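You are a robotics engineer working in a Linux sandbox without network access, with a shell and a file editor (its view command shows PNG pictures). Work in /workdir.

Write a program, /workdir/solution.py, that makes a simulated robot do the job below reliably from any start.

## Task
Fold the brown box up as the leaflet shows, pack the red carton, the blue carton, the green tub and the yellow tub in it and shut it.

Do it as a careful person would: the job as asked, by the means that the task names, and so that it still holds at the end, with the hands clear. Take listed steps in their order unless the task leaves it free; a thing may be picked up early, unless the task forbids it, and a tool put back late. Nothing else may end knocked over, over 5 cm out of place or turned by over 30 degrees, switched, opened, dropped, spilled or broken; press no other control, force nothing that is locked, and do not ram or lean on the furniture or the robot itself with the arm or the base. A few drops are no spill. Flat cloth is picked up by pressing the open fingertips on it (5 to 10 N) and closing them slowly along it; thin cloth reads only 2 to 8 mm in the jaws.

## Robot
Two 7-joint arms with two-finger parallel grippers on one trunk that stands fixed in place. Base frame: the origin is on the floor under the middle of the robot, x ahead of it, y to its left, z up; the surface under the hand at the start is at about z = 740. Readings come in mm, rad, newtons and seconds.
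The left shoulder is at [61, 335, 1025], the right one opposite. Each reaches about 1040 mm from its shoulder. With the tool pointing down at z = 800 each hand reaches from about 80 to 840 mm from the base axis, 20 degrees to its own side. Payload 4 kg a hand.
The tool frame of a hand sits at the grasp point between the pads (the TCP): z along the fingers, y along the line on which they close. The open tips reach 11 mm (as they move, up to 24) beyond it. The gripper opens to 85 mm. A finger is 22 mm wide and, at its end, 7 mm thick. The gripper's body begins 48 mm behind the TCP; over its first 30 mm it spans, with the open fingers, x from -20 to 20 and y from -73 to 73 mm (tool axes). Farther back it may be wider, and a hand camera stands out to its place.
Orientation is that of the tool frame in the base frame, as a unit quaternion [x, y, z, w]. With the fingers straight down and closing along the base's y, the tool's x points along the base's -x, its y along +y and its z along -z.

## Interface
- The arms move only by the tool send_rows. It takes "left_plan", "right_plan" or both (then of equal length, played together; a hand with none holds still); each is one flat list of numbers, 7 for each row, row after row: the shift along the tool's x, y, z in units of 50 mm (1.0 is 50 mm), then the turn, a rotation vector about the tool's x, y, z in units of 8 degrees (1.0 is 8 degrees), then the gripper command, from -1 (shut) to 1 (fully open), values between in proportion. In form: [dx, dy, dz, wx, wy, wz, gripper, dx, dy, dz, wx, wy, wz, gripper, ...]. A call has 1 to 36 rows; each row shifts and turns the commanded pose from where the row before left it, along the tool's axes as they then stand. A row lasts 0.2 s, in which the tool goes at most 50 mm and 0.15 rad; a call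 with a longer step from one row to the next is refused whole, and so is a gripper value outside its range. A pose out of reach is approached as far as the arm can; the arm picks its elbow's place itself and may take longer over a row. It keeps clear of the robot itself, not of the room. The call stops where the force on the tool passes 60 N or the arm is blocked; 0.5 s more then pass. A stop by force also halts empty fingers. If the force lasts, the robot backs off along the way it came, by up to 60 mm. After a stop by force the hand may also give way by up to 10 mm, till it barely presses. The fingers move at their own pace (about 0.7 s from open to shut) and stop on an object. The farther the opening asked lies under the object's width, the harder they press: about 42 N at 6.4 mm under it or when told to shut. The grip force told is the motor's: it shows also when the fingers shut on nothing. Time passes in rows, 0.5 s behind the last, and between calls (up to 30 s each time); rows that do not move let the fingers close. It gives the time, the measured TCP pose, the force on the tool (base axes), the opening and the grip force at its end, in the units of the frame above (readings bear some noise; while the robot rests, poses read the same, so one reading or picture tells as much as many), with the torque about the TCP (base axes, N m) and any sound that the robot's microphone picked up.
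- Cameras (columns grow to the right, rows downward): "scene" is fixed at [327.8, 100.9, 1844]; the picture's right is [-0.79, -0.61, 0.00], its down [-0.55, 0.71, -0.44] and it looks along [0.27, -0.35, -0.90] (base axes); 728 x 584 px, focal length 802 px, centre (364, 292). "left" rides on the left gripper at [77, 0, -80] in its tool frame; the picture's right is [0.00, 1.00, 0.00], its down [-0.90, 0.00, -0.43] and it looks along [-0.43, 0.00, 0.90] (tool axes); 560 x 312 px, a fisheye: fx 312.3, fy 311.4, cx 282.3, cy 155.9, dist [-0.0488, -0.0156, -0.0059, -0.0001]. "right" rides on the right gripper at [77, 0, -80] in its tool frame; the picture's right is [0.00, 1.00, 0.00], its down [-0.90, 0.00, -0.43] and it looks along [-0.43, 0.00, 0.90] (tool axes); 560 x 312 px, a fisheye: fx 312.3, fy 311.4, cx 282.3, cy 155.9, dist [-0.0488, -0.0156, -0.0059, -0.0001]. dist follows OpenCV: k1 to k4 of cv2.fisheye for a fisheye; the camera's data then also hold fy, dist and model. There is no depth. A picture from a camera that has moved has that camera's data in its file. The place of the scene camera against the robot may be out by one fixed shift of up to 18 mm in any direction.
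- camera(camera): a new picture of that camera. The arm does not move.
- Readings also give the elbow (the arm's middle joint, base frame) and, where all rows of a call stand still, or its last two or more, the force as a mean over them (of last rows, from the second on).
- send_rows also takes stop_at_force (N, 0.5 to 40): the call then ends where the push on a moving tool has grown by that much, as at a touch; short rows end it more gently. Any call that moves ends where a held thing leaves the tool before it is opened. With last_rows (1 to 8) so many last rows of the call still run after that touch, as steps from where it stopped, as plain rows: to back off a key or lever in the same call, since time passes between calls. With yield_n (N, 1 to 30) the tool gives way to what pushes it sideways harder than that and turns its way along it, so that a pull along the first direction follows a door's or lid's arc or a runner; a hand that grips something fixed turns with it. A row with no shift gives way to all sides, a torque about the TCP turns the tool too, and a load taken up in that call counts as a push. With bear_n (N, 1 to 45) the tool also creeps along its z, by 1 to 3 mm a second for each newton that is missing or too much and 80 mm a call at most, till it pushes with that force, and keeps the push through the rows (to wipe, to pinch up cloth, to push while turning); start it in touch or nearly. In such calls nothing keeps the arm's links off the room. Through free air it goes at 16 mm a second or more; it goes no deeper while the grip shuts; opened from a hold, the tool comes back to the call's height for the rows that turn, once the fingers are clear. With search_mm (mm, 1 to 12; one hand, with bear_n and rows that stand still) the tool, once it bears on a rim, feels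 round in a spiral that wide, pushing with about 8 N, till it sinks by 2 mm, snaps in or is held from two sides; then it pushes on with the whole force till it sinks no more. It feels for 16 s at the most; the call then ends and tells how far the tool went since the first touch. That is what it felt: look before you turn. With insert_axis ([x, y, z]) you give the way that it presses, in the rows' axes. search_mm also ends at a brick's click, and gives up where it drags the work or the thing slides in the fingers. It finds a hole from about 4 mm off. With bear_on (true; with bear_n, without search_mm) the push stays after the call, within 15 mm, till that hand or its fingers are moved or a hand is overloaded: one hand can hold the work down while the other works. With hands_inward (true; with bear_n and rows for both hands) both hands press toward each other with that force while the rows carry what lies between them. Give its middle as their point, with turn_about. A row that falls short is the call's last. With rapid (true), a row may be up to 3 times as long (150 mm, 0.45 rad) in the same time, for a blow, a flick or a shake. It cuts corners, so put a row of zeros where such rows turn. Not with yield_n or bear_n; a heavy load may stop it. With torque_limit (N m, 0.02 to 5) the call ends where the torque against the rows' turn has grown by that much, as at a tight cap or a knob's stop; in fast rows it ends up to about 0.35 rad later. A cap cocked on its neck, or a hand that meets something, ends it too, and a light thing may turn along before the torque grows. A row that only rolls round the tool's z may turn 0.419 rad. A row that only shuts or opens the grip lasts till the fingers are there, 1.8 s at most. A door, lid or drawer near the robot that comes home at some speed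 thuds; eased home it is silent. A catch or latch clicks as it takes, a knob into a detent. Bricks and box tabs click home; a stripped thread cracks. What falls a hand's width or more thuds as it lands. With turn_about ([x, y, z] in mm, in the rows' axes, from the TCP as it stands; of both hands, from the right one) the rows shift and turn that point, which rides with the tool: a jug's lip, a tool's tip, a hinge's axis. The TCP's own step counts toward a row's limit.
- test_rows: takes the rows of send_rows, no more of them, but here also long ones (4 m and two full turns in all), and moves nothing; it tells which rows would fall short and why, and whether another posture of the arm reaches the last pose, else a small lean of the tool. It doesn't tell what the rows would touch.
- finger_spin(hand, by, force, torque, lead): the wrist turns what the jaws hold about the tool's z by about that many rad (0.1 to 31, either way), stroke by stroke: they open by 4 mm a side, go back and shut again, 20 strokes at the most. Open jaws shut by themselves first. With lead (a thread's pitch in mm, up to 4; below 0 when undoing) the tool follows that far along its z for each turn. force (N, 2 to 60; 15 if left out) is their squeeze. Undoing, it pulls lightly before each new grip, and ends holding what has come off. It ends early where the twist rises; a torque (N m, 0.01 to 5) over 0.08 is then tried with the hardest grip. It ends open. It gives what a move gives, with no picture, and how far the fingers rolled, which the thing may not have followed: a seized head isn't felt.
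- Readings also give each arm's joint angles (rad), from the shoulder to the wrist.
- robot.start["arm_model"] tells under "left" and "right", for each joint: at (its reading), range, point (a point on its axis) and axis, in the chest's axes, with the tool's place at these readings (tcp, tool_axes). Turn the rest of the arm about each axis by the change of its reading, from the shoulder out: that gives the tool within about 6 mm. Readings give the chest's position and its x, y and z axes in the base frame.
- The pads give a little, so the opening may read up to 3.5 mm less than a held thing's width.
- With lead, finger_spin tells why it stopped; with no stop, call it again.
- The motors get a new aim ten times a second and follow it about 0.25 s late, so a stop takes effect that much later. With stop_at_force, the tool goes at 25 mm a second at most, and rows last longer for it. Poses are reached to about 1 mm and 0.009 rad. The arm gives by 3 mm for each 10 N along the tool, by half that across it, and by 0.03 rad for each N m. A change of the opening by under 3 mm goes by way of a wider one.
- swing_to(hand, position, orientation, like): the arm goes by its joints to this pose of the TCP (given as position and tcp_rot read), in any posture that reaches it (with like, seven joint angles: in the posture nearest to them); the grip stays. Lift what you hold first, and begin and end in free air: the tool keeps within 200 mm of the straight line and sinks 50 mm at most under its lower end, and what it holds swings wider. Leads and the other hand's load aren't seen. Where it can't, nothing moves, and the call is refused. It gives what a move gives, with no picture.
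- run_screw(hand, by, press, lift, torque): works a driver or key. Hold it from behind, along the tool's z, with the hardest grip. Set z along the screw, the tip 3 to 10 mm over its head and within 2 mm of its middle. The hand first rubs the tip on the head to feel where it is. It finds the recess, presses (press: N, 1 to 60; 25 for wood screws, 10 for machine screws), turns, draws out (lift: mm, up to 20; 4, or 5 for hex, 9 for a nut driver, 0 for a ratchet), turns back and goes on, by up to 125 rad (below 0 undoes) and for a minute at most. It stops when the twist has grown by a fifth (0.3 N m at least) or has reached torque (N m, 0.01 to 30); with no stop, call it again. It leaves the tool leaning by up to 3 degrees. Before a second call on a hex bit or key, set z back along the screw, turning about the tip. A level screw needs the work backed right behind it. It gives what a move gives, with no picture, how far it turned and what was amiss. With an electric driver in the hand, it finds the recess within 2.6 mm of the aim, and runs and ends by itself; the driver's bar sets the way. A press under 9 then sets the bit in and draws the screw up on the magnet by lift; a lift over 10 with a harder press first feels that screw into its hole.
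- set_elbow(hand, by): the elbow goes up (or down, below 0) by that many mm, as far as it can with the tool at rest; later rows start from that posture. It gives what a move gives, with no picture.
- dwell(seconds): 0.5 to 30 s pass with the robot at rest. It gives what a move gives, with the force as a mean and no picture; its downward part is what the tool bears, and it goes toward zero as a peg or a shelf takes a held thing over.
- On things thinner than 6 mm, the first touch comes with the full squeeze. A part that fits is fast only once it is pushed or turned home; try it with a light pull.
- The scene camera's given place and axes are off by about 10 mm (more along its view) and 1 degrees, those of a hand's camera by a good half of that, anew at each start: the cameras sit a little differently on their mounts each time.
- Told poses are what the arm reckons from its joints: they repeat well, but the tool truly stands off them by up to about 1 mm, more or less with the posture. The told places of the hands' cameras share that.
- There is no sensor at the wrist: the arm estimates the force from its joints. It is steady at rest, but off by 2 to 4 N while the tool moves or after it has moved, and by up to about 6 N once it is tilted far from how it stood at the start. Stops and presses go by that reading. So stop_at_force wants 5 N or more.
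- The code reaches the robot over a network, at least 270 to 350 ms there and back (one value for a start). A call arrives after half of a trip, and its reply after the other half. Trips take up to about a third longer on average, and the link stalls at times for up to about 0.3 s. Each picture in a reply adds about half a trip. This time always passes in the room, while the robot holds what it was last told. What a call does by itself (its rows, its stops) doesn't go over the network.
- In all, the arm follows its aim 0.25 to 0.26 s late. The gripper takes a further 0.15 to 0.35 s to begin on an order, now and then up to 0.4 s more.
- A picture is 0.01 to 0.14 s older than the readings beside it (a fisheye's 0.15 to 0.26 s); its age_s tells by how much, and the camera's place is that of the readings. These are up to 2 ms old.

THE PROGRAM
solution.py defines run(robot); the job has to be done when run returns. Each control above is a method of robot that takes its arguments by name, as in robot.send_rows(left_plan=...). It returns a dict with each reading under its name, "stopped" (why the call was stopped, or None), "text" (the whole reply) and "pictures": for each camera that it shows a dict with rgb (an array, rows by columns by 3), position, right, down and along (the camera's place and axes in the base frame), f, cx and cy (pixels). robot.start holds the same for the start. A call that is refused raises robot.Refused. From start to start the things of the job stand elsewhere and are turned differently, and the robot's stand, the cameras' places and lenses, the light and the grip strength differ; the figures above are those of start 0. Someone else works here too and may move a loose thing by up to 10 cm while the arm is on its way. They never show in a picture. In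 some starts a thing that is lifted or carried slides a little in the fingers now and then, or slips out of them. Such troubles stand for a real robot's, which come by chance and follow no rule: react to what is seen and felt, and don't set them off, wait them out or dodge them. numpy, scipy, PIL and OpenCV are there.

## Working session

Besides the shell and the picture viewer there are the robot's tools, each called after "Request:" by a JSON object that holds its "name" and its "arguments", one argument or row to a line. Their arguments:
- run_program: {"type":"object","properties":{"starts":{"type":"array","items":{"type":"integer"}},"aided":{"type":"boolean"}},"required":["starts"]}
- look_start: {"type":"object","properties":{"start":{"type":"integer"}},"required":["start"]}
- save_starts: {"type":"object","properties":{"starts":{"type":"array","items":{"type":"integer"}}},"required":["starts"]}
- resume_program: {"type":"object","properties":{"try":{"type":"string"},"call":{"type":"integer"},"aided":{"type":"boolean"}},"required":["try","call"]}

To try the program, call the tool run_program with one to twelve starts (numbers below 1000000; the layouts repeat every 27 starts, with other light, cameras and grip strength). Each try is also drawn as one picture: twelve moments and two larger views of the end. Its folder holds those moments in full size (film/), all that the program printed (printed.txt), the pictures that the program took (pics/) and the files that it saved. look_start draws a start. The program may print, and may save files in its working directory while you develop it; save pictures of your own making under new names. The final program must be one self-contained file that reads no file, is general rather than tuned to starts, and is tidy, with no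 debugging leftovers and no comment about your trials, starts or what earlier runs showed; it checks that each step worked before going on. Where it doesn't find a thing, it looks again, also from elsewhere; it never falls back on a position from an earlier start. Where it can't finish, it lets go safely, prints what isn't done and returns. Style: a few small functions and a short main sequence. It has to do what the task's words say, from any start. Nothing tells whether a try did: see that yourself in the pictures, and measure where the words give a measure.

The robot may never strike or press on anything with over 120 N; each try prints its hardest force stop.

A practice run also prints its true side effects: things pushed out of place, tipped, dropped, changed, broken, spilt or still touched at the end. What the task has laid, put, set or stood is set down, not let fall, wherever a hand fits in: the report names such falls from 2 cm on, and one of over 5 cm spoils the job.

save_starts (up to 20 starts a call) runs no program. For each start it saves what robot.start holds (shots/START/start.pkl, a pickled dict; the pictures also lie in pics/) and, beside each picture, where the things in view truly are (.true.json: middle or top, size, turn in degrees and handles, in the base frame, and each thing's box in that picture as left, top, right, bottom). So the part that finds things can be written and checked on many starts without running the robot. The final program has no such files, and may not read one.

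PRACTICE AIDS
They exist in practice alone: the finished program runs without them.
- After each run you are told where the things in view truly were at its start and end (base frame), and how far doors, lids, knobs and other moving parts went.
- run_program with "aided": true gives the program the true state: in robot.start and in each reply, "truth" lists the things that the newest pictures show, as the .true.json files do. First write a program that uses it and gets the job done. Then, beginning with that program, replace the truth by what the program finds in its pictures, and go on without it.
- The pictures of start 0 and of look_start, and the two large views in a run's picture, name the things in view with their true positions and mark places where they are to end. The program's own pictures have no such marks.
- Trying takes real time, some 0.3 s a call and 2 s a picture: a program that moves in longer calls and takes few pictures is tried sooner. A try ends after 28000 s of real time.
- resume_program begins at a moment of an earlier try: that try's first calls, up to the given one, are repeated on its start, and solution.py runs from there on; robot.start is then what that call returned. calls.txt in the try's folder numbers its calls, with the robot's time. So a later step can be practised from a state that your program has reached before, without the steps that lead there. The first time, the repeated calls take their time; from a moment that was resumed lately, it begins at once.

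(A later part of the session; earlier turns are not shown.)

```bash
cd /workdir; cat dev/lib0.py; echo ------; cat dev/ops.py
```

```text
import numpy as np, cv2, time, pickle
from scipy.spatial.transform import Rotation as Rot
np.set_printoptions(precision=1, suppress=True, linewidth=160)
HANDS=('left','right')
def A(*v): return np.array(v, float)
def unit(v): v=np.asarray(v,float); return v/np.linalg.norm(v)
def frame(z, y):
    z=unit(z); y=unit(np.asarray(y,float)-z*np.dot(y,z)); return np.column_stack([np.cross(y,z),y,z])
def framex(z,x): return frame(z,np.cross(z,x))
def rot(axis, deg): return Rot.from_rotvec(unit(axis)*np.radians(deg)).as_matrix()
X,Y,Z=np.eye(3)
def sind(a): return np.sin(np.radians(a))
def cosd(a): return np.cos(np.radians(a))
def reach(w): return float(np.interp(w,[0,10,20,40,60,72,85],[23.6,23.9,23.7,21.9,18.4,15,10.3]))
def tip(p,R,w=0): return (np.asarray(p,float)-R[:,2]*reach(w),R,w)
class Bot:
    def __init__(s, robot, n0=0):
        s.r=robot; s.last=robot.start; s.T={}; s.shown={}; s.shift={'left':A(-6.5,7,0),'right':A(-6,-2,0)}; s.quiet=False; s.only=()
        s.width={h: 85. if robot.start[h+'_grip_width']>80 else (0. if robot.start[h+'_grip_width']<5 else robot.start[h+'_grip_width']) for h in HANDS}
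        s.note(robot.start); s.n=n0; s.cmd={h:s.pose(h) for h in HANDS}
    def note(s,r):
        for t in r.get('truth',[]) or []: s.T[t['name'].replace('brown box ','')]=t
    def pose(s,h):
        return np.array(s.last[h+'_position'],float), Rot.from_quat(s.last[h+'_tcp_rot']).as_matrix()
    def force(s,h): return np.array(s.last[h+'_force'])
    def plan(s,ways,step=40,ang=0.13):
        cur={h:s.cmd[h]+(s.width[h],) for h in ways}; rows={h:[] for h in ways}
        for k in range(max(len(w) for w in ways.values())):
            seg={}; n=1
            for h,w in ways.items():
                p0,R0,g0=cur[h]; p1,R1,g1=w[min(k,len(w)-1)][:3]
                st=w[k][3] if k<len(w) and len(w[k])>3 else step
                rv=Rot.from_matrix(R0.T@R1).as_rotvec(); seg[h]=(p0,R0,np.asarray(p1,float)-p0,rv,g1); cur[h]=(np.asarray(p1,float),R1,g1)
                n=int(max(n,np.ceil(np.linalg.norm(p1-p0)/st-1e-6),np.ceil(np.linalg.norm(rv)/ang)))
            for h,(p0,R0,d,rv,g) in seg.items():
                for i in range(n):
                    Ri=R0@Rot.from_rotvec(rv*i/n).as_matrix()
                    rows[h].append([*(Ri.T@d/n/50),*(np.degrees(rv/n)/8),g/42.5-1])
        return rows
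    def move(s,left=None,right=None,step=40,ang=0.13,tag='',loaded=False,**k):
        ways={h:(w if isinstance(w,list) else [w]) for h,w in (('left',left),('right',right)) if w is not None}
        if not loaded: s.sync(*ways)
        rows=s.plan(ways,step,ang); n=len(next(iter(rows.values())))
        for i in range(0,n,36):
            s.last=s.r.send_rows(**{h+'_plan':[float(x) for r in rows[h][i:i+36] for x in r] for h in rows},**k); s.n+=1
            if s.last['stopped'] or 'out of reach' in s.last['text']: break
        odd=s.last['stopped'] or 'out of reach' in s.last['text'] or 'bear_n' in k
        for h,w in ways.items():
            s.width[h]=w[-1][2]; s.cmd[h]=s.pose(h) if odd else (np.asarray(w[-1][0],float),w[-1][1])
        msg=f'#{s.n} t={s.last["time_s"]} {tag}'
        for h in HANDS:
            if h in ways:
                p,R=s.pose(h); msg+=f' | {h[0]} e{p-ways[h][-1][0]} {np.degrees(Rot.from_matrix(R.T@ways[h][-1][1]).magnitude()):.0f}d w{s.last[h+"_grip_width"]:.0f}'
            if h in ways or np.linalg.norm(s.force(h))>5: msg+=f' F{h[0]}{np.round(s.force(h)).astype(int)}'
        extra=[l for l in s.last['text'].split('\n') if not l.startswith(('time_s','left_','right_','chest','truth','right joints','left joints'))]
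        extra=' '.join(extra).replace("the force on the tool changed by as much as was asked; the commanded pose now lies on the row's line, as far along as the tool got",'touch').replace('approached as far as the arm can','')[:220]
        if not s.quiet or tag or (extra and "touch" not in extra and len(extra)>17): print(msg,extra)
        if ('out of reach' in s.last['text'] or (s.last['stopped'] and 'stop_at_force' not in k)): raise RuntimeError(msg+extra)
        return s.last
    def mv(s,h,w,**k): return s.move(**{h:w},**k)
    def see(s,*cams,tag=''):
        seen={}
        for c in cams or ('scene',):
            r=s.r.camera(camera=c); s.n+=1; s.note(r)
            for t in r.get('truth',[]): seen[t['name'].replace('brown box ','')]=t
        sh=lambda n:''.join(w[0] for w in n.split()[:-1])+'_'+n.split()[-1]
        print(f'#{s.n} {tag} seen:',' '.join(f"{sh(n)}={t['now']:.0f}" for n,t in sorted(seen.items()) if 'now' in t and abs(t['now']-s.shown.get(n,0))>1.5 and (not s.only or any(k in n for k in s.only))), (seen['brown box']['centre'],seen['brown box']['yaw'],seen['brown box']['tilt']) if 'brown box' in seen else '')
        for n,t in seen.items():
            if 'now' in t and abs(t['now']-s.shown.get(n,0))>1.5: s.shown[n]=t['now']
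    def sync(s,*hs):
        for h in hs or HANDS: s.cmd[h]=s.pose(h)
    def loc(s,h):
        p,R=s.pose(h); return s.B.T@(p+R[:,2]*reach(s.width[h])-s.O)
    def swing(s,h,p,R,like=None):
        k={} if like is None else {'like':[float(x) for x in like]}
        s.last=s.r.swing_to(hand=h,position=[float(x) for x in p],orientation=[float(x) for x in Rot.from_matrix(R).as_quat()],**k); s.n+=1
        s.cmd[h]=(np.asarray(p,float),R)
    def home(s):
        s.swing('right',A(450,-400,1000),frame(-Z,-X),[-0.1,0.29,0,1.67,0,1.18,-1.5])
        s.swing('left',A(450,200,1000),frame(-Z,X),[0.32,0.29,0,1.67,0,1.18,-1.89])
    def press(s,h,n=20,rows=6,on=True,shift=np.zeros(3)):
        p,R=s.pose(h)
        s.last=s.r.send_rows(**{h+'_plan':[*map(float,R.T@shift/50/rows),0,0,0,s.width[h]/42.5-1]*rows},bear_n=n,bear_on=on,insert_axis=[float(x) for x in R.T@-Z]); s.n+=1; s.sync(h)
        if not s.quiet: print(f'#{s.n} press',h,s.force(h),s.pose(h)[0]-p)
    def touch(s,h,depth=20,f=6):
        p,R=s.pose(h); s.mv(h,(p-depth*Z,R,s.width[h]),step=2.5,stop_at_force=f); return bool(s.last['stopped'])
    def up(s,h,dz,w=None):
        p,R=s.pose(h); return (p+dz*Z,R,s.width[h] if w is None else w)
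    def boxframe(s):
        b=s.T['brown box']; s.B=rot(Z,b['yaw']); s.O=A(b['centre'][0],b['centre'][1],740)
    def P(s,u,v,w): return s.O+s.B@A(u,v,w)
    def D(s,u,v,w): return s.B@A(u,v,w)
------
SH={'left':A(60,335,1025),'right':A(60,-335,1025)}
def fits(h,p,R,lim=715): return np.linalg.norm(p-310*R[:,2]-SH[h])<lim
def carry(b,name,dest):
    for k in range(2):
        t=b.T[name]; c=A(*t['centre'][:2],740)
        rad=unit((c-SH['right'])*[1,1,0])
        axes=[rot(Z,t['yaw']+a)@X for a in ((0,90,180,270) if 'carton' in name else ())] or [rad]
        x=max(axes,key=lambda a:a@rad+0.35*abs(a@(rot(Z,t['yaw'])@X)))
        for lean in range(0,50,5):
            R=framex(-Z*cosd(lean)+x*sind(lean),x)
            if fits('right',c+90*Z,R): break
        b.move(right=[tip(c+70*Z,R,85)]); b.see('right')
    t=b.T[name]; c=A(*t['centre'][:2],740); p=c+(32-lean*0.25)*Z
    b.move(right=[(p,R,85,12),(p,R,85),(p,R,0)],tag='grip'); print(b.last['right_finger_force'],lean)
    d=A(*dest,740)-c; R2=rot(Z,-np.degrees(np.arctan2(x[1],x[0])))@R
    b.move(right=[(p+45*Z,R,0,15),(p+45*Z+d,R2,0),(p+d+10*Z,R2,0,15),(p+d,R2,0,4),(p+d,R2,0),(p+d,R2,85),(p+d+60*Z,R2,85)])
def hand_down(h,p,out,lean=None):
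    rad=unit((p-SH[h])*[1,1,0])
    for a in range(0,50,5):
        R=framex(-Z*cosd(a)+rad*sind(a),out)
        if fits(h,p+70*Z,R,705): break
    return R
def drag(b,goal,gyaw):
    b.boxframe(); turn=(gyaw-b.T['brown box']['yaw']+180)%360-180
    pts={'left':(-118,40),'right':(118,40)}
    def at(h,f):
        B=rot(Z,turn*f)@b.B; return b.O+(A(*goal,740)-b.O)*f+B@A(*pts[h],3)
    R={h:hand_down(h,at(h,0),Y if h=='left' else -Y) for h in HANDS}
    b.move(**{h:[tip(at(h,0)+60*Z,R[h]),tip(at(h,0)+14*Z,R[h])] for h in HANDS})
    z={}
    for h in HANDS: b.touch(h); z[h]=b.pose(h)[0]-at(h,0)
    b.move(**{h:[(at(h,0)+z[h]-6*Z,R[h],0,3)]*2+[(at(h,f)+z[h]-6*Z,rot(Z,turn*f)@R[h],0,8) for f in (0.25,.5,.75,1,1)] for h in HANDS},tag='drag')
    b.move(**{h:[(b.pose(h)[0],b.pose(h)[1],0,4),b.up(h,80)] for h in HANDS},loaded=True)
def leaned(h,p,x,z0=-Z,lim=712):
    rad=unit((p-SH[h])*[1,1,0])
    for a in range(0,50,2):
        R=framex(unit(z0*cosd(a)+rad*sind(a)),x)
        if all(fits(h,p+(dz-24)*-R[:,2]*0+dz*Z-24*R[:,2],R,lim) for dz in (0,60)): break
    return R
def hold(b,h,u,v,lean=20,n=42,high=75):
    s=1 if h=='right' else -1
    R=leaned(h,b.P(u,v,0),b.D(s,0,0),b.D(-s*sind(lean),0,-cosd(lean)),lim=700)
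    b.mv(h,[tip(b.P(u,v,high),R),tip(b.P(u,v,16),R)]); b.touch(h); b.press(h,n); b.shift[h]=b.force(h)*[.55,.55,0]; b.press(h,n,shift=b.shift[h]); print('hold',b.force(h),b.last['stopped'],R[:,2]*100)
def leave(b,h,v=0):
    s=1 if h=='right' else -1
    R=leaned(h,b.P(s*190,v,40),b.D(s,0,0))
    release(b,h); b.mv(h,tip(b.P(s*190,v,100),R))
def crease(b,h,hinge,out,L,top,shift=0,pre=13,dwell=3,deep=0,wait=4):
    o=b.D(*out,0); H=b.P(*hinge,0); along=np.cross(Z,o)
    R=leaned(h,H+(L+18)*o,o)
    def at(r,w,k=0): return tip(H+r*o+(w+z0)*Z+11*R[:,0]+k*shift*along,R)
    z0=0; b.mv(h,[at(L+6,70),at(L+6,9)]); b.touch(h)
    z0=b.pose(h)[0][2]-at(L+6,0)[0][2]; print('z0',round(z0,1),b.last['stopped'][:17])
    way=[at(L-pre,0)+(3,)]*3+[at((L-pre)*cosd(a),L*sind(a))+(2.5,) for a in (8,16,24,32)]
    way+=[at(L+3,L*sind(32))+(8,),at(L+6,2,1)+(10,)]
    way+=[at((L-8)*cosd(a),L*sind(a)-9,1)+(5,) for a in (20,35,50,65,80)]
    r=L-12
    arc=lambda a: at(r*cosd(a)+1.5*sind(a),1.5+r*sind(a)-1.5*cosd(a),1)
    way+=[arc(a)+(6,) for a in list(range(95,top,15))+[top]*dwell]
    if deep: p,_,_=arc(top); way+=[(p-deep*Z,R,0,4)]*wait
    b.mv(h,way,tag='crease'); b.see(h)
    b.mv(h,[arc(a) for a in range(top-20,89,-20)]+[at(25,r,1),at(30,75,1)],step=14,loaded=True); b.see(h); return at,arc
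def ear(b,s,e,gap=21):
    h='right' if s>0 else 'left'; W=60
    R=framex(-Z,b.D(0,1,0))
    def at(u,v,w=12,g=W): return (b.P(s*u,e*v,w+reach(W)),R,g)
    def arc(a,w=12,r=37):
        off=1.5+6.5*abs(cosd(a))+11*abs(sind(a))
        return at(96.5-r*sind(a)+off*cosd(a)+6.5+W/2,78+r*cosd(a)+off*sind(a),w)
    way=[arc(-65,70),arc(-65)+(20,)]+[arc(a)+(12,) for a in (-40,-15,10,35,60,85)]
    way+=[at(89,55,15)+(9,),at(89,55,15),at(89,55,15,gap),at(89,55,15,gap)]
    b.mv(h,way,tag='ear'); b.see(h)
    b.mv(h,[at(89,55,15)]*2+[at(89,80,15)+(10,),at(89,102,15)+(12,),at(89,102,70)]); b.see(h)
def front_up(b,h='left'):
    s=1 if h=='right' else -1
    R=framex(-Z,b.D(s,0,0)); r=84
    at=lambda u,a:tip(b.P(s*(u+11),-81.5-r*cosd(a),-1+r*sind(a)),R)
    b.mv(h,[(at(98,0)[0]+70*Z,R,0),(at(98,0)[0]+9*Z,R,0),at(98,0)+(4,)]+[at(82,0)+(4,)]*3+[at(82,a)+(6,) for a in (8,16,24,35,45,60,75,90,90)],tag='up'); b.see(h)
    b.mv(h,[at(82,60)+(10,),at(105,60)+(10,)],loaded=True); b.see(h)
def roll(b,h='left',u=35,ends=()):
    s=1 if h=='right' else -1
    def at(v,w,lean):
        R=framex(b.D(-s*sind(10),cosd(10)*sind(lean),-cosd(10)*cosd(lean)),b.D(s,0,0))
        return tip(b.P(s*u,v,w)+7*R[:,2],R)
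    def arc(c,r,rho,lean,off=8.5): return at(c[0]+r*sind(rho)-off*cosd(rho),c[1]+r*cosd(rho)+off*sind(rho),lean)
    F,T,I=(-81.5,1.5),(-81.5,46.5),(-74.5,46.5)
    p,R,_=arc(F,92,-62,25)
    steps=[(F,87,-50,25),(F,84,-35,25),(F,81,-20,25),(F,80,0,25),(T,35,20,25),(T,36,40,20),(T,38,60,15),(T,40,80,10),(I,34,100,0),(I,35,120,-5),(I,36,140,-15)]
    b.mv(h,[(p+50*Z-20*b.B[:,1],R,0),(p-15*b.B[:,1],R,0)]+[arc(*p)+(8,) for p in steps],tag='roll'); b.see(h)
    for st in ends:
        b.mv(h,[at(*st)+(5,)]*2,tag=f'end {st}',loaded=True); b.shown={}; b.see(h)
        if np.linalg.norm(b.force(h))>48: break
    return at
def release(b,h,up=70):
    p,R=b.pose(h); d=-b.shift[h]+30*Z
    b.mv(h,[(p+d,R,0,7),(p+d+up*Z,R,0)])
def pinch(b,h='right',u=40,lean=8):
    s=1 if h=='right' else -1
    R=framex(b.D(-s*sind(lean),0,-cosd(lean)),b.D(s,0,0))
    at=lambda v,w,g:(b.P(s*u,v,w)-24*R[:,2],R,g)
    b.mv(h,[at(-76,85,66),at(-76,30,66)+(20,),at(-76,7,66)+(8,)],tag='over'); b.see(h)
    for g in (40,28,16,0):
        b.mv(h,[at(-76,7,g)]*5,tag='pinch',loaded=True); b.shown={}; b.see(h)
    b.mv(h,[at(-77,3,0)+(2,)]*3,tag='down',loaded=True); b.shown={}; b.see(h)
    b.mv(h,[at(-78,7,40)]*5,tag='open',loaded=True); b.shown={}; b.see(h)
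    b.mv(h,[at(-78,80,40)+(20,)]); b.shown={}; b.see(h)
def seat(b,h='left',u=-20):
    R=framex(-Z,b.D(1 if h=='right' else -1,0,0))
    b.mv(h,[tip(b.P(u,-77,90),R),tip(b.P(u,-77,56),R)]+[tip(b.P(u,-77,w),R)+(3,) for w in (44,44,44)],tag='seat'); b.see(h)
    b.mv(h,[tip(b.P(u,-77,w),R)+(3,) for w in (30,30,30)],tag='seat',loaded=True); b.see(h); print(b.loc(h))
    b.mv(h,[tip(b.P(u,-77,50),R)+(6,),tip(b.P(u,-77,90),R)],loaded=True); b.see(h)
def slide(b,h,u,v,d):
    R=leaned(h,b.P(u,v,0),b.D(1 if h=='right' else -1,0,0))
    b.mv(h,[tip(b.P(u,v,90),R),tip(b.P(u,v,14),R),tip(b.P(u,v,-6),R)+(4,),tip(b.P(u,v,-6)+d,R)+(8,),tip(b.P(u,v,-6)+d,R),tip(b.P(u,v,10)+d,R)+(5,),tip(b.P(u,v,90)+d,R)],tag='slide')
def lidpath(b,h='right',u=30):
    def at(v,w,lean):
        p=b.P(u,v,w); R=leaned(h,p,b.D(1,0,0),b.D(0,-sind(lean),-cosd(lean))); return tip(p+7*R[:,2],R)
    def arc(c,r,rho,lean=0,off=12): return at(c[0]-r*sind(rho)+off*cosd(rho),c[1]+r*cosd(rho)+off*sind(rho),lean)
    return at,arc
def lid_up(b,h='right'):
    at,arc=lidpath(b,h)
    def end(a,pre,low): return at(81.5+(199.5-pre)*cosd(a)+9,7+199.5*sind(a)-low,0)
    b.mv(h,[at(305,70,0),at(305,12,0),at(305,7,0)+(3,)]+[end(0,8,0)+(4,)]*2,tag='bite'); b.see(h)
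    for aa in ((3,6,10),(15,20,30),(40,50,60),(70,80,90,92)):
        b.mv(h,[end(a,np.interp(a,[0,20,50],[8,6,0]),np.interp(a,[0,10,40,90],[0,0,14,20]))+(14,) for a in aa],tag='lid up',loaded=True); b.see(h)
    b.mv(h,[end(a,0,20)+(25,) for a in (75,60,45)]+[end(40,-25,20),end(40,-25,-50)],loaded=True); b.see(h)
def park(b,h,v=0,w=130):
    s=1 if h=='right' else -1
    b.mv(h,tip(b.P(s*230,v,w),leaned(h,b.P(s*230,v,w),b.D(s,0,0))))
def crease_dbg(b,h,hinge,out,L,top,pre=13,dwell=3):
    o=b.D(*out,0); H=b.P(*hinge,0)
    R=leaned(h,H+(L+18)*o,o)
    def at(r,w,k=0): return tip(H+r*o+(w+z0)*Z+11*R[:,0],R)
    z0=0; b.mv(h,[at(L+6,70),at(L+6,9)],tag='near'); b.touch(h)
    z0=b.pose(h)[0][2]-at(L+6,0)[0][2]; print('z0',z0,b.force(h),b.last['stopped'],R[:,2]*100); b.see(h)
    b.mv(h,[at(L-pre,0)+(3,)]*3,tag='bite'); b.see(h)
    b.mv(h,[at((L-pre)*cosd(a),L*sind(a))+(2.5,) for a in (8,16,24,32)],tag='lift',loaded=True); b.see(h)
    way=[at(L+3,L*sind(32))+(8,),at(L+6,2,1)+(10,)]
    way+=[at((L-8)*cosd(a),L*sind(a)-9,1)+(5,) for a in (20,35,50,65,80)]
    r=L-12
    arc=lambda a: at(r*cosd(a)+1.5*sind(a),1.5+r*sind(a)-1.5*cosd(a),1)
    way+=[arc(a)+(6,) for a in list(range(95,top,15))+[top]*dwell]
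    b.mv(h,way,tag='crease',loaded=True); b.see(h)
    b.mv(h,[arc(a) for a in range(top-20,89,-20)]+[at(25,r,1),at(30,75,1)],step=14,loaded=True); b.see(h)
def raise_lid(b,h='right',u=35,side=40,top=95):
    def at(psi,g,back=0,r=196,far=0):
        fold=A(u,81.5+r*cosd(psi),1.5+r*sind(psi)); phi=100+psi
        d=A(0,cosd(phi),sind(phi)); n=A(0,-sind(phi),cosd(phi))
        z=-d*cosd(side)-X*sind(side); x=-d*-sind(side)*1-X*cosd(side)
        R=framex(b.D(*z),b.D(*x))
        return (b.P(*(fold+(32+back)*d-far*n)),R,g)
    b.mv(h,[tip(b.P(120,230,130),framex(-Z,b.D(0,1,0))),at(0,60,70,198,12),at(0,60,0,198,12)+(12,),at(0,60,0,198)+(6,),at(0,0,0,198)],tag='grasp flap'); b.see(h)
    b.mv(h,[at(a,0)+(20,) for a in (10,20,30,45)],tag='raise',loaded=True); b.see(h)
    b.mv(h,[at(a,0)+(20,) for a in [60,75,85]+[top]*20],tag='raise',loaded=True); b.see(h,'scene')
    b.mv(h,[at(a,0)+(20,) for a in (80,70,60)]+[at(60,60),at(60,60,60)],tag='let go',loaded=True); b.see(h,'scene')
def pack(b,name,u,v):
    for k in range(2):
        t=b.T[name]; c=A(*t['centre'][:2],740)
        rad=unit((c-SH['right'])*[1,1,0])
        axes=[rot(Z,t['yaw']+a)@X for a in ((0,180) if 'carton' in name else ())] or [rad]
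        x=max(axes,key=lambda a:a@(rad-0.3*Y))
        R=framex(-Z,x)
        b.move(right=[tip(c+110*Z,R,85),tip(c+70*Z,R,85)]); b.see('right')
    t=b.T[name]; c=A(*t['centre'][:2],740); p=c+32*Z
    b.move(right=[(p,R,85,12),(p,R,85),(p,R,30)],tag='grip'); w=b.last['right_grip_width']
    R2=framex(-Z,b.D(1,0,0) if 'carton' in name else b.D(0,1,0)); q=b.P(u,v,35)
    b.move(right=[(p+80*Z,R,30,20),(q+80*Z,R2,30),(q+10*Z,R2,30,15),(q,R2,30,4),(q,R2,30)],tag='down'); b.see('right')
    b.move(right=[(q,R2,w+9),(q+90*Z,R2,w+9,20)]); b.see('right'); print(name,b.B.T@(A(*b.T[name]['centre'])-b.O))
def lidpt(al,be,r,off=1.5):
    t=al+be; return A(81.5+45*cosd(al)+r*cosd(t)+off*sind(t),1.5+45*sind(al)+r*sind(t)-off*cosd(t))
def close_lid(b,h='right',u=0):
    al,be=b.T['back wall']['now'],b.T['lid']['now']; print('rest',al,be)
    def at(v,w):
        p=b.P(u,v,w); l=np.interp(v,[60,230],[0,14]); R=framex(b.D(0,sind(l),-cosd(l)),b.D(0,1,0)); return tip(p+11*R[:,0],R)
    f=lidpt(al,be,153); way=[at(f[0]-40,f[1]+60),at(f[0]+10,f[1]+40),at(f[0]+25,f[1]-22)]
    def pose(t):
        k=(t-al-be)/(180-al-be); a=al+(90-al)*k; return a,t-a
    for t in (al+be+5,70,80):
        if t>al+be: f=lidpt(*pose(t),153); way+=[at(f[0],f[1]-22)+(15,)]
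    b.mv(h,way,tag='close'); b.see(h,'scene')
    for ts in ((90,100,110,120),(130,140,150),(157,163),(168,172),(176,180),(182,182,182,182,182,182,182,182)):
        b.mv(h,[at(*lidpt(*pose(t),130))+(12,) for t in ts],tag=f'close {ts[-1]}',loaded=True); b.see(h,'scene')
    p=lidpt(90,90,130)
    b.mv(h,[at(p[0],p[1]+10)+(3,),at(p[0],p[1]+80)],tag='off',loaded=True); b.see(h,'scene')
def posture(b,h,p,R):
    s=1 if h=='right' else -1; d=p-SH[h]; be=np.arctan2(d[1],d[0]); he=np.arctan2(R[1,0],R[0,0])
    b.swing(h,p,R,[s*be,.45,0,1.5,0,1.15,s*((he-be+np.pi)%(2*np.pi)-np.pi)]); print('posture',b.last[h+'_joint angles'])
def lidfinger(b,u=0):
    def at(v,w):
        p=b.P(u,v,w); l=np.interp(v,[60,230],[0,14]); R=framex(b.D(0,sind(l),-cosd(l)),b.D(0,1,0)); return tip(p+11*R[:,0],R)
    return at
def preset_lid(b,h='right'):
    al,be=b.T['back wall']['now'],b.T['lid']['now']; at=lidfinger(b)
    f=lidpt(al,be,153); way=[at(f[0]-40,f[1]+60),at(f[0]+10,f[1]+40),at(f[0]+25,f[1]-22)]
    path=[(al+5,be+2),(55,12),(66,16)]
    for p in path: f=lidpt(*p,153); way+=[at(f[0],f[1]-22)+(15,)]
    b.mv(h,way,tag='preset'); b.see(h,'scene'); b.boxframe()
    path=[(74,22),(80,28),(85,34),(88,40)]
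    b.mv(h,[at(*lidpt(*p,130))+(12,) for p in path+[path[-1]]*25],tag='preset',loaded=True); b.see(h,'scene'); b.boxframe()
    b.mv(h,[at(*lidpt(*p,130))+(20,) for p in [(80,32),(70,27),(60,23),(45,15)]]+[at(*(lidpt(45,15,130)+[25,0])),at(*(lidpt(45,15,130)+[25,90]))],loaded=True); b.see(h,'scene'); b.boxframe()
def wings(b,lean=50,r=120,d=22,inw=87):
    al,be=b.T['back wall']['now'],b.T['lid']['now']; print('rest',al,be)
    def at(h,a,e,u,up=0):
        s=1 if h=='right' else -1; v,w=lidpt(a,e,r,-d)
        R=framex(b.D(-s*sind(lean),0,-cosd(lean)),b.D(-s,0,0))
        return tip(b.P(s*u,v,w+up)-11*R[:,0],R)
    for h in HANDS: posture(b,h,*at(h,al,be,190,60)[:2])
    b.move(**{h:[at(h,al,be,125),at(h,al,be,inw)+(8,),at(h,al,be,inw)] for h in HANDS},tag='wings'); b.see('left','right')
    for ks in ((.15,.3,.45),(.6,.7),(.8,.9),(1,1)):
        b.move(**{h:[at(h,al+(89-al)*k,be+(69-be)*k,inw)+(10,) for k in ks] for h in HANDS},tag=f'wings {ks[-1]}',loaded=True); b.see('left','right')
    b.boxframe(); b.see('scene')
    R=framex(b.D(-sind(25),0,-cosd(25)),b.D(-1,0,0)); on=lambda e,up=0: tip(b.P(35,*lidpt(90,e,125))+(up+4)*Z,R)
    b.mv('right',[at('right',89,69,125)+(10,),at('right',89,69,125,70)]); b.see('right')
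    b.mv('right',[on(69,50),on(69,0)+(10,)],tag='on top'); b.see('right')
    b.mv('left',[at('left',89,69,125)+(10,),at('left',89,69,160,50)]); b.see('left')
    for es in ((74,77),(80,84),(88,90),(92,)*20):
        b.mv('right',[on(e)+(6,) for e in es],tag=f'down {es[-1]}',loaded=True); b.see('left','right')
        if np.linalg.norm(b.force('right'))>25: break
    b.mv('right',[on(88)+(3,),on(70)+(6,),on(60,60)],tag='off',loaded=True); b.see('left','right')
def flappt(al,be,ga,l=20):
    t=al+be+ga; return lidpt(al,be,153,0)+A(l*cosd(t)+1.5*sind(t),l*sind(t)-1.5*cosd(t))
def shut(b):
    al,be=b.T['back wall']['now'],b.T['lid']['now']; print('rest',al,be,b.T['lid flap']['now'])
    def front(v,w,lean=10,u=-10):
        R=framex(b.D(0,sind(lean),-cosd(lean)),b.D(0,-1,0)); return tip(b.P(u,v,w)+11*R[:,0],R)
    def rear(v,w,l=None,u=10):
        l=np.interp(v,[0,230],[-10,14]) if l is None else l
        R=framex(b.D(0,sind(l),-cosd(l)),b.D(0,1,0)); return tip(b.P(u,v,w)+11*R[:,0],R)
    posture(b,'left',*front(-130,130,20,-60)[:2]); b.mv('left',[front(-95,60,20),front(-90,22,20),front(-84,22,20)+(4,)],tag='stop'); b.see('left')
    f=lidpt(al,be,153); way=[rear(f[0]-40,f[1]+75),rear(f[0]+15,f[1]+60),rear(f[0]+30,f[1]-22)]
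    for p in [(al+5,be+2),(55,10),(66,13)]: f=lidpt(*p,153); way+=[rear(f[0],f[1]-25)+(15,)]
    b.mv('right',way,tag='push'); b.see('left')
    for ps in ([(76,17),(84,22),(88,30),(89,40)],[(89,48),(89,55),(89,62),(89,62)]):
        b.mv('right',[rear(*lidpt(*p,np.interp(p[1],[17,55],[125,95])))+(12,) for p in ps],tag='push',loaded=True); b.see('left','right')
    b.boxframe(); al,be,ga=89,62,b.T['lid flap']['now']; c=flappt(al,be,ga)
    b.mv('left',[front(-110,30,20),front(-125,c[1]+30,20),front(c[0],c[1]+25),front(c[0],c[1]-3)+(6,)],tag='take'); b.see('left')
    q=lidpt(89,62,95)
    b.mv('right',[rear(q[0]+10,q[1]+25)+(10,),rear(100,100,0,0),rear(95,28,0,0)+(15,),rear(83,28,0,0)+(4,)],tag='back'); b.see('left','right')
    for be,ga,e in ((66,72,3),(69,85,6),(71,100,10),(72,112,12),(76,110,12),(80,105,12),(83,100,12)):
        c=flappt(89,be,ga)
        b.move(left=[front(c[0]+e,c[1]-2)+(4,)]*2,right=[rear(83-e,28,0,0)]*2,tag=f'tuck {be} {ga}',loaded=True); b.see('left')
        if max(np.linalg.norm(b.force(h)) for h in HANDS)>30: break
    b.move(left=[front(c[0]-15,c[1]+2)+(4,)]*2,right=[rear(92,28,0,0)]*2,tag='ease',loaded=True); b.see('left','right')
    b.mv('right',[rear(100,130,0,0)])
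    b.mv('left',[front(-100,90),front(-35,90,0),front(-35,60,0)+(8,),front(-35,40,0)+(3,)]+[front(-35,40,0)]*10,tag='press'); b.see('left','right')
    b.mv('left',[front(-35,60,0)+(3,),front(-60,130,0)],loaded=True); b.shown={}; b.see('left','right')
def shut2(b):
    al,be=b.T['back wall']['now'],b.T['lid']['now']; print('rest',al,be,b.T['lid flap']['now'])
    def front(v,w,lean=20,u=50):
        R=framex(b.D(.3,sind(lean),-cosd(lean)),b.D(-1,0,0)); return tip(b.P(u,v-7,w),R)
    def rear(v,w,u=50,side=10):
        l=np.interp(v,[90,230],[0,14])
        R=framex(b.D(-sind(side),sind(l),-cosd(l)),b.D(0,1,0)); return tip(b.P(u,v,w)+11*R[:,0],R)
    def jaws(v,w,u=-35,g=64):
        R=framex(b.D(sind(10),0,-cosd(10)),b.D(-1,0,0)); return tip(b.P(u,v+g/2,w),R,g)
    posture(b,'left',*front(-130,130,20,-60)[:2]); b.mv('left',[front(-100,60),front(-92,25),front(-84,25)+(4,)],tag='stop'); b.see('left')
    f=lidpt(al,be,153); way=[rear(f[0]-40,f[1]+75),rear(f[0]+15,f[1]+60),rear(f[0]+30,f[1]-22)]
    for p in [(al+5,be+2),(55,10),(66,13)]: f=lidpt(*p,153); way+=[rear(f[0],f[1]-25)+(15,)]
    b.mv('right',way,tag='push'); b.see('left')
    for ps in ([(76,17),(84,22),(87,30),(87,40)],[(87,48),(87,55),(87,64),(87,64)]):
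        b.mv('right',[rear(*lidpt(*p,np.interp(p[1],[17,55],[125,105])))+(12,) for p in ps],tag='push',loaded=True); b.see('left','right')
        if ps[0][1]<20: b.mv('left',[front(-125,35),front(-130,90,u=-150),jaws(-90,170,-170)]); b.see('left')
    b.boxframe(); al,be,ga=89,62,b.T['lid flap']['now']; c=flappt(al,be,ga,17)
    b.mv('left',[jaws(c[0],c[1]+45),jaws(c[0],c[1]+15),jaws(c[0],c[1]-4)+(6,)],tag='take'); b.see('left')
    q=lidpt(89,62,105); back=lambda v,w: rear(v,w,-35,0)
    b.mv('right',[rear(q[0]+10,q[1]+25)+(10,),rear(110,100),back(100,80),back(95,28)+(15,),back(83,28)+(4,)],tag='back'); b.see('left','right')
    for be,ga,e in ((66,72,1),(70,88,3),(73,103,6),(74,105,9),(78,101,9),(81,98,9)):
        c=flappt(89,be,ga,17)
        b.move(left=[jaws(c[0]+e,c[1]-1)+(4,)]*2,right=[back(83-e,28)]*2,tag=f'tuck {be} {ga}',loaded=True); b.see('left')
        if max(np.linalg.norm(b.force(h)) for h in HANDS)>30: break
    for k in range(2):
        try: b.move(left=[jaws(c[0]-8,c[1]+2)+(4,),jaws(-92,c[1]+2)+(6,),jaws(-92,56)+(4,)][k:],right=[back(92,28)]*3,tag='ease',loaded=True); break
        except RuntimeError as e: print(e); b.sync()
    b.see('left','right')
    R=framex(b.D(-sind(15),0,-cosd(15)),b.D(1,0,0)); on=lambda w: tip(b.P(50,-40,w),R)
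    b.mv('right',[back(110,100),rear(90,110),on(100),on(62)+(10,),on(40)+(3,)]+[on(40)]*10,tag='press'); b.see('left','right')
    b.mv('left',[jaws(-95,90)+(10,),jaws(-95,130,-150)]); b.see('left')
    b.mv('right',[on(60)+(3,),on(130)],loaded=True); b.shown={}; b.see('left','right')
def shut3(b):
    al,be=b.T['back wall']['now'],b.T['lid']['now']; print('rest',al,be,b.T['lid flap']['now'])
    def front(v,w,lean=22,u=-30):
        R=framex(b.D(0,sind(lean),-cosd(lean)),b.D(0,-1,0)); return tip(b.P(u,v,w)+11*R[:,0],R)
    def rear(v,w,u=30,side=0):
        l=np.interp(v,[90,230],[0,14])
        R=framex(b.D(-sind(side),sind(l),-cosd(l)),b.D(0,1,0)); return tip(b.P(u,v,w)+11*R[:,0],R)
    def jaws(v,w,u=-35,g=64):
        R=framex(b.D(sind(10),0,-cosd(10)),b.D(-1,0,0)); return tip(b.P(u,v+g/2,w),R,g)
    posture(b,'left',*front(-130,130,22,-60)[:2]); b.mv('left',[front(-100,60),front(-92,22),front(-84,22)+(4,)],tag='stop'); b.see('left')
    f=lidpt(al,be,153); way=[rear(f[0]-40,f[1]+75),rear(f[0]+15,f[1]+60),rear(f[0]+30,f[1]-22)]
    for p in [(al+5,be+2),(55,10),(66,13)]: f=lidpt(*p,153); way+=[rear(f[0],f[1]-25)+(15,)]
    b.mv('right',way,tag='push'); b.see('left')
    for ps in ([(76,17),(84,22),(87,30),(87,40)],[(87,48),(87,55),(87,62),(87,62)]):
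        b.mv('right',[rear(*lidpt(*p,np.interp(p[1],[17,55],[125,100])))+(12,) for p in ps],tag='push',loaded=True); b.see('left','right')
    b.mv('left',[front(-100,25)+(5,),front(-130,35),front(-150,130,u=-80)]); posture(b,'left',*jaws(-150,170,-80)[:2]); b.mv('left',[jaws(-140,165,-80)]); b.see('left','scene')
    b.boxframe(); al,be,ga=89,62,b.T['lid flap']['now']; c=flappt(al,be,ga,17)
    b.mv('left',[jaws(c[0],c[1]+45),jaws(c[0],c[1]+15),jaws(c[0],c[1]-4)+(6,)],tag='take'); b.see('left')
    q=lidpt(89,62,100); back=lambda v,w: rear(v,w,-35,0)
    b.mv('right',[rear(q[0]+10,q[1]+25)+(10,),rear(110,100),back(100,80),back(95,28)+(15,),back(83,28)+(4,)],tag='back'); b.see('left','right')
    for be,ga,e in ((66,72,1),(70,88,3),(73,103,6),(74,105,9),(78,101,9),(81,98,9)):
        c=flappt(89,be,ga,17)
        b.move(left=[jaws(c[0]+e,c[1]-1)+(4,)]*2,right=[back(83-e,28)]*2,tag=f'tuck {be} {ga}',loaded=True); b.see('left')
        if max(np.linalg.norm(b.force(h)) for h in HANDS)>30: break
    for k in range(2):
        try: b.move(left=[jaws(c[0]-8,c[1]+2)+(4,),jaws(-92,c[1]+2)+(6,),jaws(-92,56)+(4,)][k:],right=[back(92,28)]*3,tag='ease',loaded=True); break
        except RuntimeError as e: print(e); b.sync()
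    b.see('left','right')
    R=framex(b.D(-sind(15),0,-cosd(15)),b.D(1,0,0)); on=lambda w: tip(b.P(50,-40,w),R)
    b.mv('right',[back(110,100),rear(90,110),on(100),on(62)+(10,),on(40)+(3,)]+[on(40)]*10,tag='press'); b.see('left','right')
    b.mv('left',[jaws(-95,90)+(10,),jaws(-95,130,-150)]); b.see('left')
    b.mv('right',[on(60)+(3,),on(130)],loaded=True); b.shown={}; b.see('left','right')
```

View /workdir/start0/pics/000_scene.png

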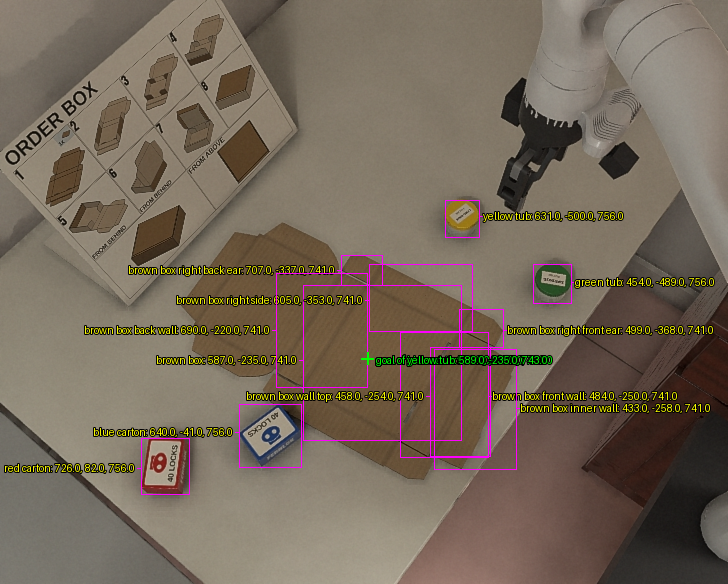

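```bash
cd /workdir; ls v | head -50; ls runs/052_start0; cat runs/052_start0/solution.py | tail -60
```

```text
a.png
all0.png
all1.png
all2.png
b.png
blank.png
blank_raw.png
s0.png
calls.txt
film
film.png
pics
printed.txt
solution.py
    def front(v,w,lean=10,u=-10):
        R=framex(b.D(0,sind(lean),-cosd(lean)),b.D(0,-1,0)); return tip(b.P(u,v,w)+11*R[:,0],R)
    def rear(v,w,l=None,u=10):
        l=np.interp(v,[0,230],[-10,14]) if l is None else l
        R=framex(b.D(0,sind(l),-cosd(l)),b.D(0,1,0)); return tip(b.P(u,v,w)+11*R[:,0],R)
    posture(b,'left',*front(-130,130,20,-60)[:2]); b.mv('left',[front(-95,60,20),front(-90,22,20),front(-84,22,20)+(4,)],tag='stop'); b.see('left')
    f=lidpt(al,be,153); way=[rear(f[0]-40,f[1]+75),rear(f[0]+15,f[1]+60),rear(f[0]+30,f[1]-22)]
    for p in [(al+5,be+2),(55,10),(66,13)]: f=lidpt(*p,153); way+=[rear(f[0],f[1]-25)+(15,)]
    b.mv('right',way,tag='push'); b.see('left')
    for ps in ([(76,17),(84,22),(88,30),(89,40)],[(89,48),(89,55),(89,62),(89,62)]):
        b.mv('right',[rear(*lidpt(*p,np.interp(p[1],[17,55],[125,95])))+(12,) for p in ps],tag='push',loaded=True); b.see('left','right')
    b.boxframe(); al,be,ga=89,62,b.T['lid flap']['now']; c=flappt(al,be,ga)
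    b.mv('left',[front(-110,30,20),front(-125,c[1]+30,20),front(c[0],c[1]+25),front(c[0],c[1]-3)+(6,)],tag='take'); b.see('left')
    q=lidpt(89,62,95)
    b.mv('right',[rear(q[0]+10,q[1]+25)+(10,),rear(100,100,0,0),rear(95,28,0,0)+(15,),rear(83,28,0,0)+(4,)],tag='back'); b.see('left','right')
    for be,ga,e in ((66,72,3),(69,85,6),(71,100,10),(72,112,12),(76,110,12),(80,105,12),(83,100,12)):
        c=flappt(89,be,ga)
        b.move(left=[front(c[0]+e,c[1]-2)+(4,)]*2,right=[rear(83-e,28,0,0)]*2,tag=f'tuck {be} {ga}',loaded=True); b.see('left')
        if max(np.linalg.norm(b.force(h)) for h in HANDS)>30: break
    b.move(left=[front(c[0]-15,c[1]+2)+(4,)]*2,right=[rear(92,28,0,0)]*2,tag='ease',loaded=True); b.see('left','right')
    b.mv('right',[rear(100,130,0,0)])
    b.mv('left',[front(-100,90),front(-35,90,0),front(-35,60,0)+(8,),front(-35,40,0)+(3,)]+[front(-35,40,0)]*10,tag='press'); b.see('left','right')
    b.mv('left',[front(-35,60,0)+(3,),front(-60,130,0)],loaded=True); b.shown={}; b.see('left','right')
def shut2(b):
    al,be=b.T['back wall']['now'],b.T['lid']['now']; print('rest',al,be,b.T['lid flap']['now'])
    def front(v,w,lean=20,u=50):
        R=framex(b.D(.3,sind(lean),-cosd(lean)),b.D(-1,0,0)); return tip(b.P(u,v-7,w),R)
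    def rear(v,w,u=50,side=10):
        l=np.interp(v,[90,230],[0,14])
        R=framex(b.D(-sind(side),sind(l),-cosd(l)),b.D(0,1,0)); return tip(b.P(u,v,w)+11*R[:,0],R)
    def jaws(v,w,u=-35,g=64):
        R=framex(b.D(sind(10),0,-cosd(10)),b.D(-1,0,0)); return tip(b.P(u,v+g/2,w),R,g)
    posture(b,'left',*front(-130,130,20,-60)[:2]); b.mv('left',[front(-100,60),front(-92,25),front(-84,25)+(4,)],tag='stop'); b.see('left')
    f=lidpt(al,be,153); way=[rear(f[0]-40,f[1]+75),rear(f[0]+15,f[1]+60),rear(f[0]+30,f[1]-22)]
    for p in [(al+5,be+2),(55,10),(66,13)]: f=lidpt(*p,153); way+=[rear(f[0],f[1]-25)+(15,)]
    b.mv('right',way,tag='push'); b.see('left')
    for ps in ([(76,17),(84,22),(88,30),(89,40)],[(89,48),(89,55),(89,62),(89,62)]):
        b.mv('right',[rear(*lidpt(*p,np.interp(p[1],[17,55],[125,105])))+(12,) for p in ps],tag='push',loaded=True); b.see('left','right')
    b.boxframe(); al,be,ga=89,62,b.T['lid flap']['now']; c=flappt(al,be,ga,17)
    b.mv('left',[front(-115,30),front(-135,c[1]+45,u=-35),jaws(c[0],c[1]+45),jaws(c[0],c[1]+15),jaws(c[0],c[1]-4)+(6,)],tag='take'); b.see('left')
    q=lidpt(89,62,105); back=lambda v,w: rear(v,w,-35,0)
    b.mv('right',[rear(q[0]+10,q[1]+25)+(10,),rear(110,100),back(100,80),back(95,28)+(15,),back(83,28)+(4,)],tag='back'); b.see('left','right')
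    for be,ga,e in ((66,72,1),(70,88,3),(73,103,6),(74,105,9),(78,101,9),(81,98,9)):
        c=flappt(89,be,ga,17)
        b.move(left=[jaws(c[0]+e,c[1]-1)+(4,)]*2,right=[back(83-e,28)]*2,tag=f'tuck {be} {ga}',loaded=True); b.see('left')
        if max(np.linalg.norm(b.force(h)) for h in HANDS)>30: break
    for k in range(2):
        try: b.move(left=[jaws(c[0]-8,c[1]+2)+(4,),jaws(-92,c[1]+2)+(6,),jaws(-92,56)+(4,)][k:],right=[back(92,28)]*3,tag='ease',loaded=True); break
        except RuntimeError as e: print(e); b.sync()
    b.see('left','right')
    b.mv('left',[jaws(-92,100)+(6,),jaws(-95,130,-150)]); b.shown={}; b.see('left','right'); b.r.dwell(seconds=10); b.n+=1; b.shown={}; b.see('left','right'); b.mv('left',[jaws(-95,130,-220)])
    R=framex(b.D(-sind(15),0,-cosd(15)),b.D(1,0,0)); on=lambda w: tip(b.P(50,-40,w),R)
    b.mv('right',[back(110,100),rear(90,110),on(100),on(62)+(10,),on(40)+(3,)]+[on(40)]*10,tag='press'); b.see('left','right')
    b.mv('right',[on(60)+(3,),on(130)],loaded=True); b.shown={}; b.see('left','right')
def run(robot):
    b=Bot(robot,180); b.quiet=True
    b.see('scene'); b.boxframe()
    b.mv('right',[tip(b.P(50,0,240),framex(-Z,b.D(0,1,0))),tip(b.P(50,150,240),framex(-Z,b.D(0,1,0)))]); b.see('right','scene'); b.boxframe()
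    shut2(b)
    b.r.dwell(seconds=25); b.shown={}; b.see('scene','left','right')
```

```bash
cd /workdir; ls runs/003_start0/pics runs/004_start0/pics | head -40; cat runs/003_start0/solution.py | tail -25
```

```text
runs/003_start0/pics:
000_left.json
000_left.png
000_right.json
000_right.png
000_scene.json
000_scene.png
002_right.json
002_right.png
005_right.json
005_right.png
007_right.json
007_right.png
009_right.json
009_right.png
011_right.json
011_right.png
014_right.json
014_right.png
016_right.json
016_right.png
019_right.json
019_right.png
021_right.json
021_right.png
024_right.json
024_right.png
025_scene.json
025_scene.png

runs/004_start0/pics:
000_left.json
000_left.png
000_right.json
000_right.png
000_scene.json
000_scene.png
038_scene.json
038_scene.png
040_scene.json
def run(robot):
    b=Bot(robot)
    import os,sys
    print(os.getcwd(), os.listdir('.'), sys.version, dir(robot))
    def go(h,p,R,g=1,**k):
        p0,R0=b.pose(h)
        t=time.time()
        b.last=robot.send_rows(**{h+'_plan':rows_to(p0,R0,A(*p),R,g)},**k)
        print(h,p,'->',b.pose(h)[0],b.last['stopped'],list(b.last['pictures']),time.time()-t, b.last['time_s'])
    go('right',[700,-230,1050],rot([0,1,0],-25)@DOWN)
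    print(b.last['text'])
    print([k for k in b.last])
    r=robot.camera(camera='right'); print(r['text'])
    for y in (-100,-200,-300):
        go('right',[900,y,1010],rot([0,1,0],-25)@DOWN)
        robot.camera(camera='right')
        go('right',[880,y,930],rot([0,1,0],-25)@DOWN)
        robot.camera(camera='right')
    go('right',[560,-240,900],DOWN)
    robot.camera(camera='right')
    go('right',[760,-210,900],DOWN)
    robot.camera(camera='right')
    go('right',[480,-250,840],DOWN)
    robot.camera(camera='right')
    robot.camera(camera='scene')
```

```bash
cd /workdir; python3 -c "
import cv2,numpy as np
ims=[cv2.imread(f'runs/003_start0/pics/{n}_right.png') for n in ('002','007','011','016')]
ims=[cv2.resize(np.clip(i*1.4,0,255).astype(np.uint8),None,fx=1.6,fy=1.6,interpolation=cv2.INTER_CUBIC) for i in ims]
cv2.imwrite('v/a.png',np.vstack([np.hstack(ims[:2]),np.hstack(ims[2:])]))"
```

```text
(no output)
```

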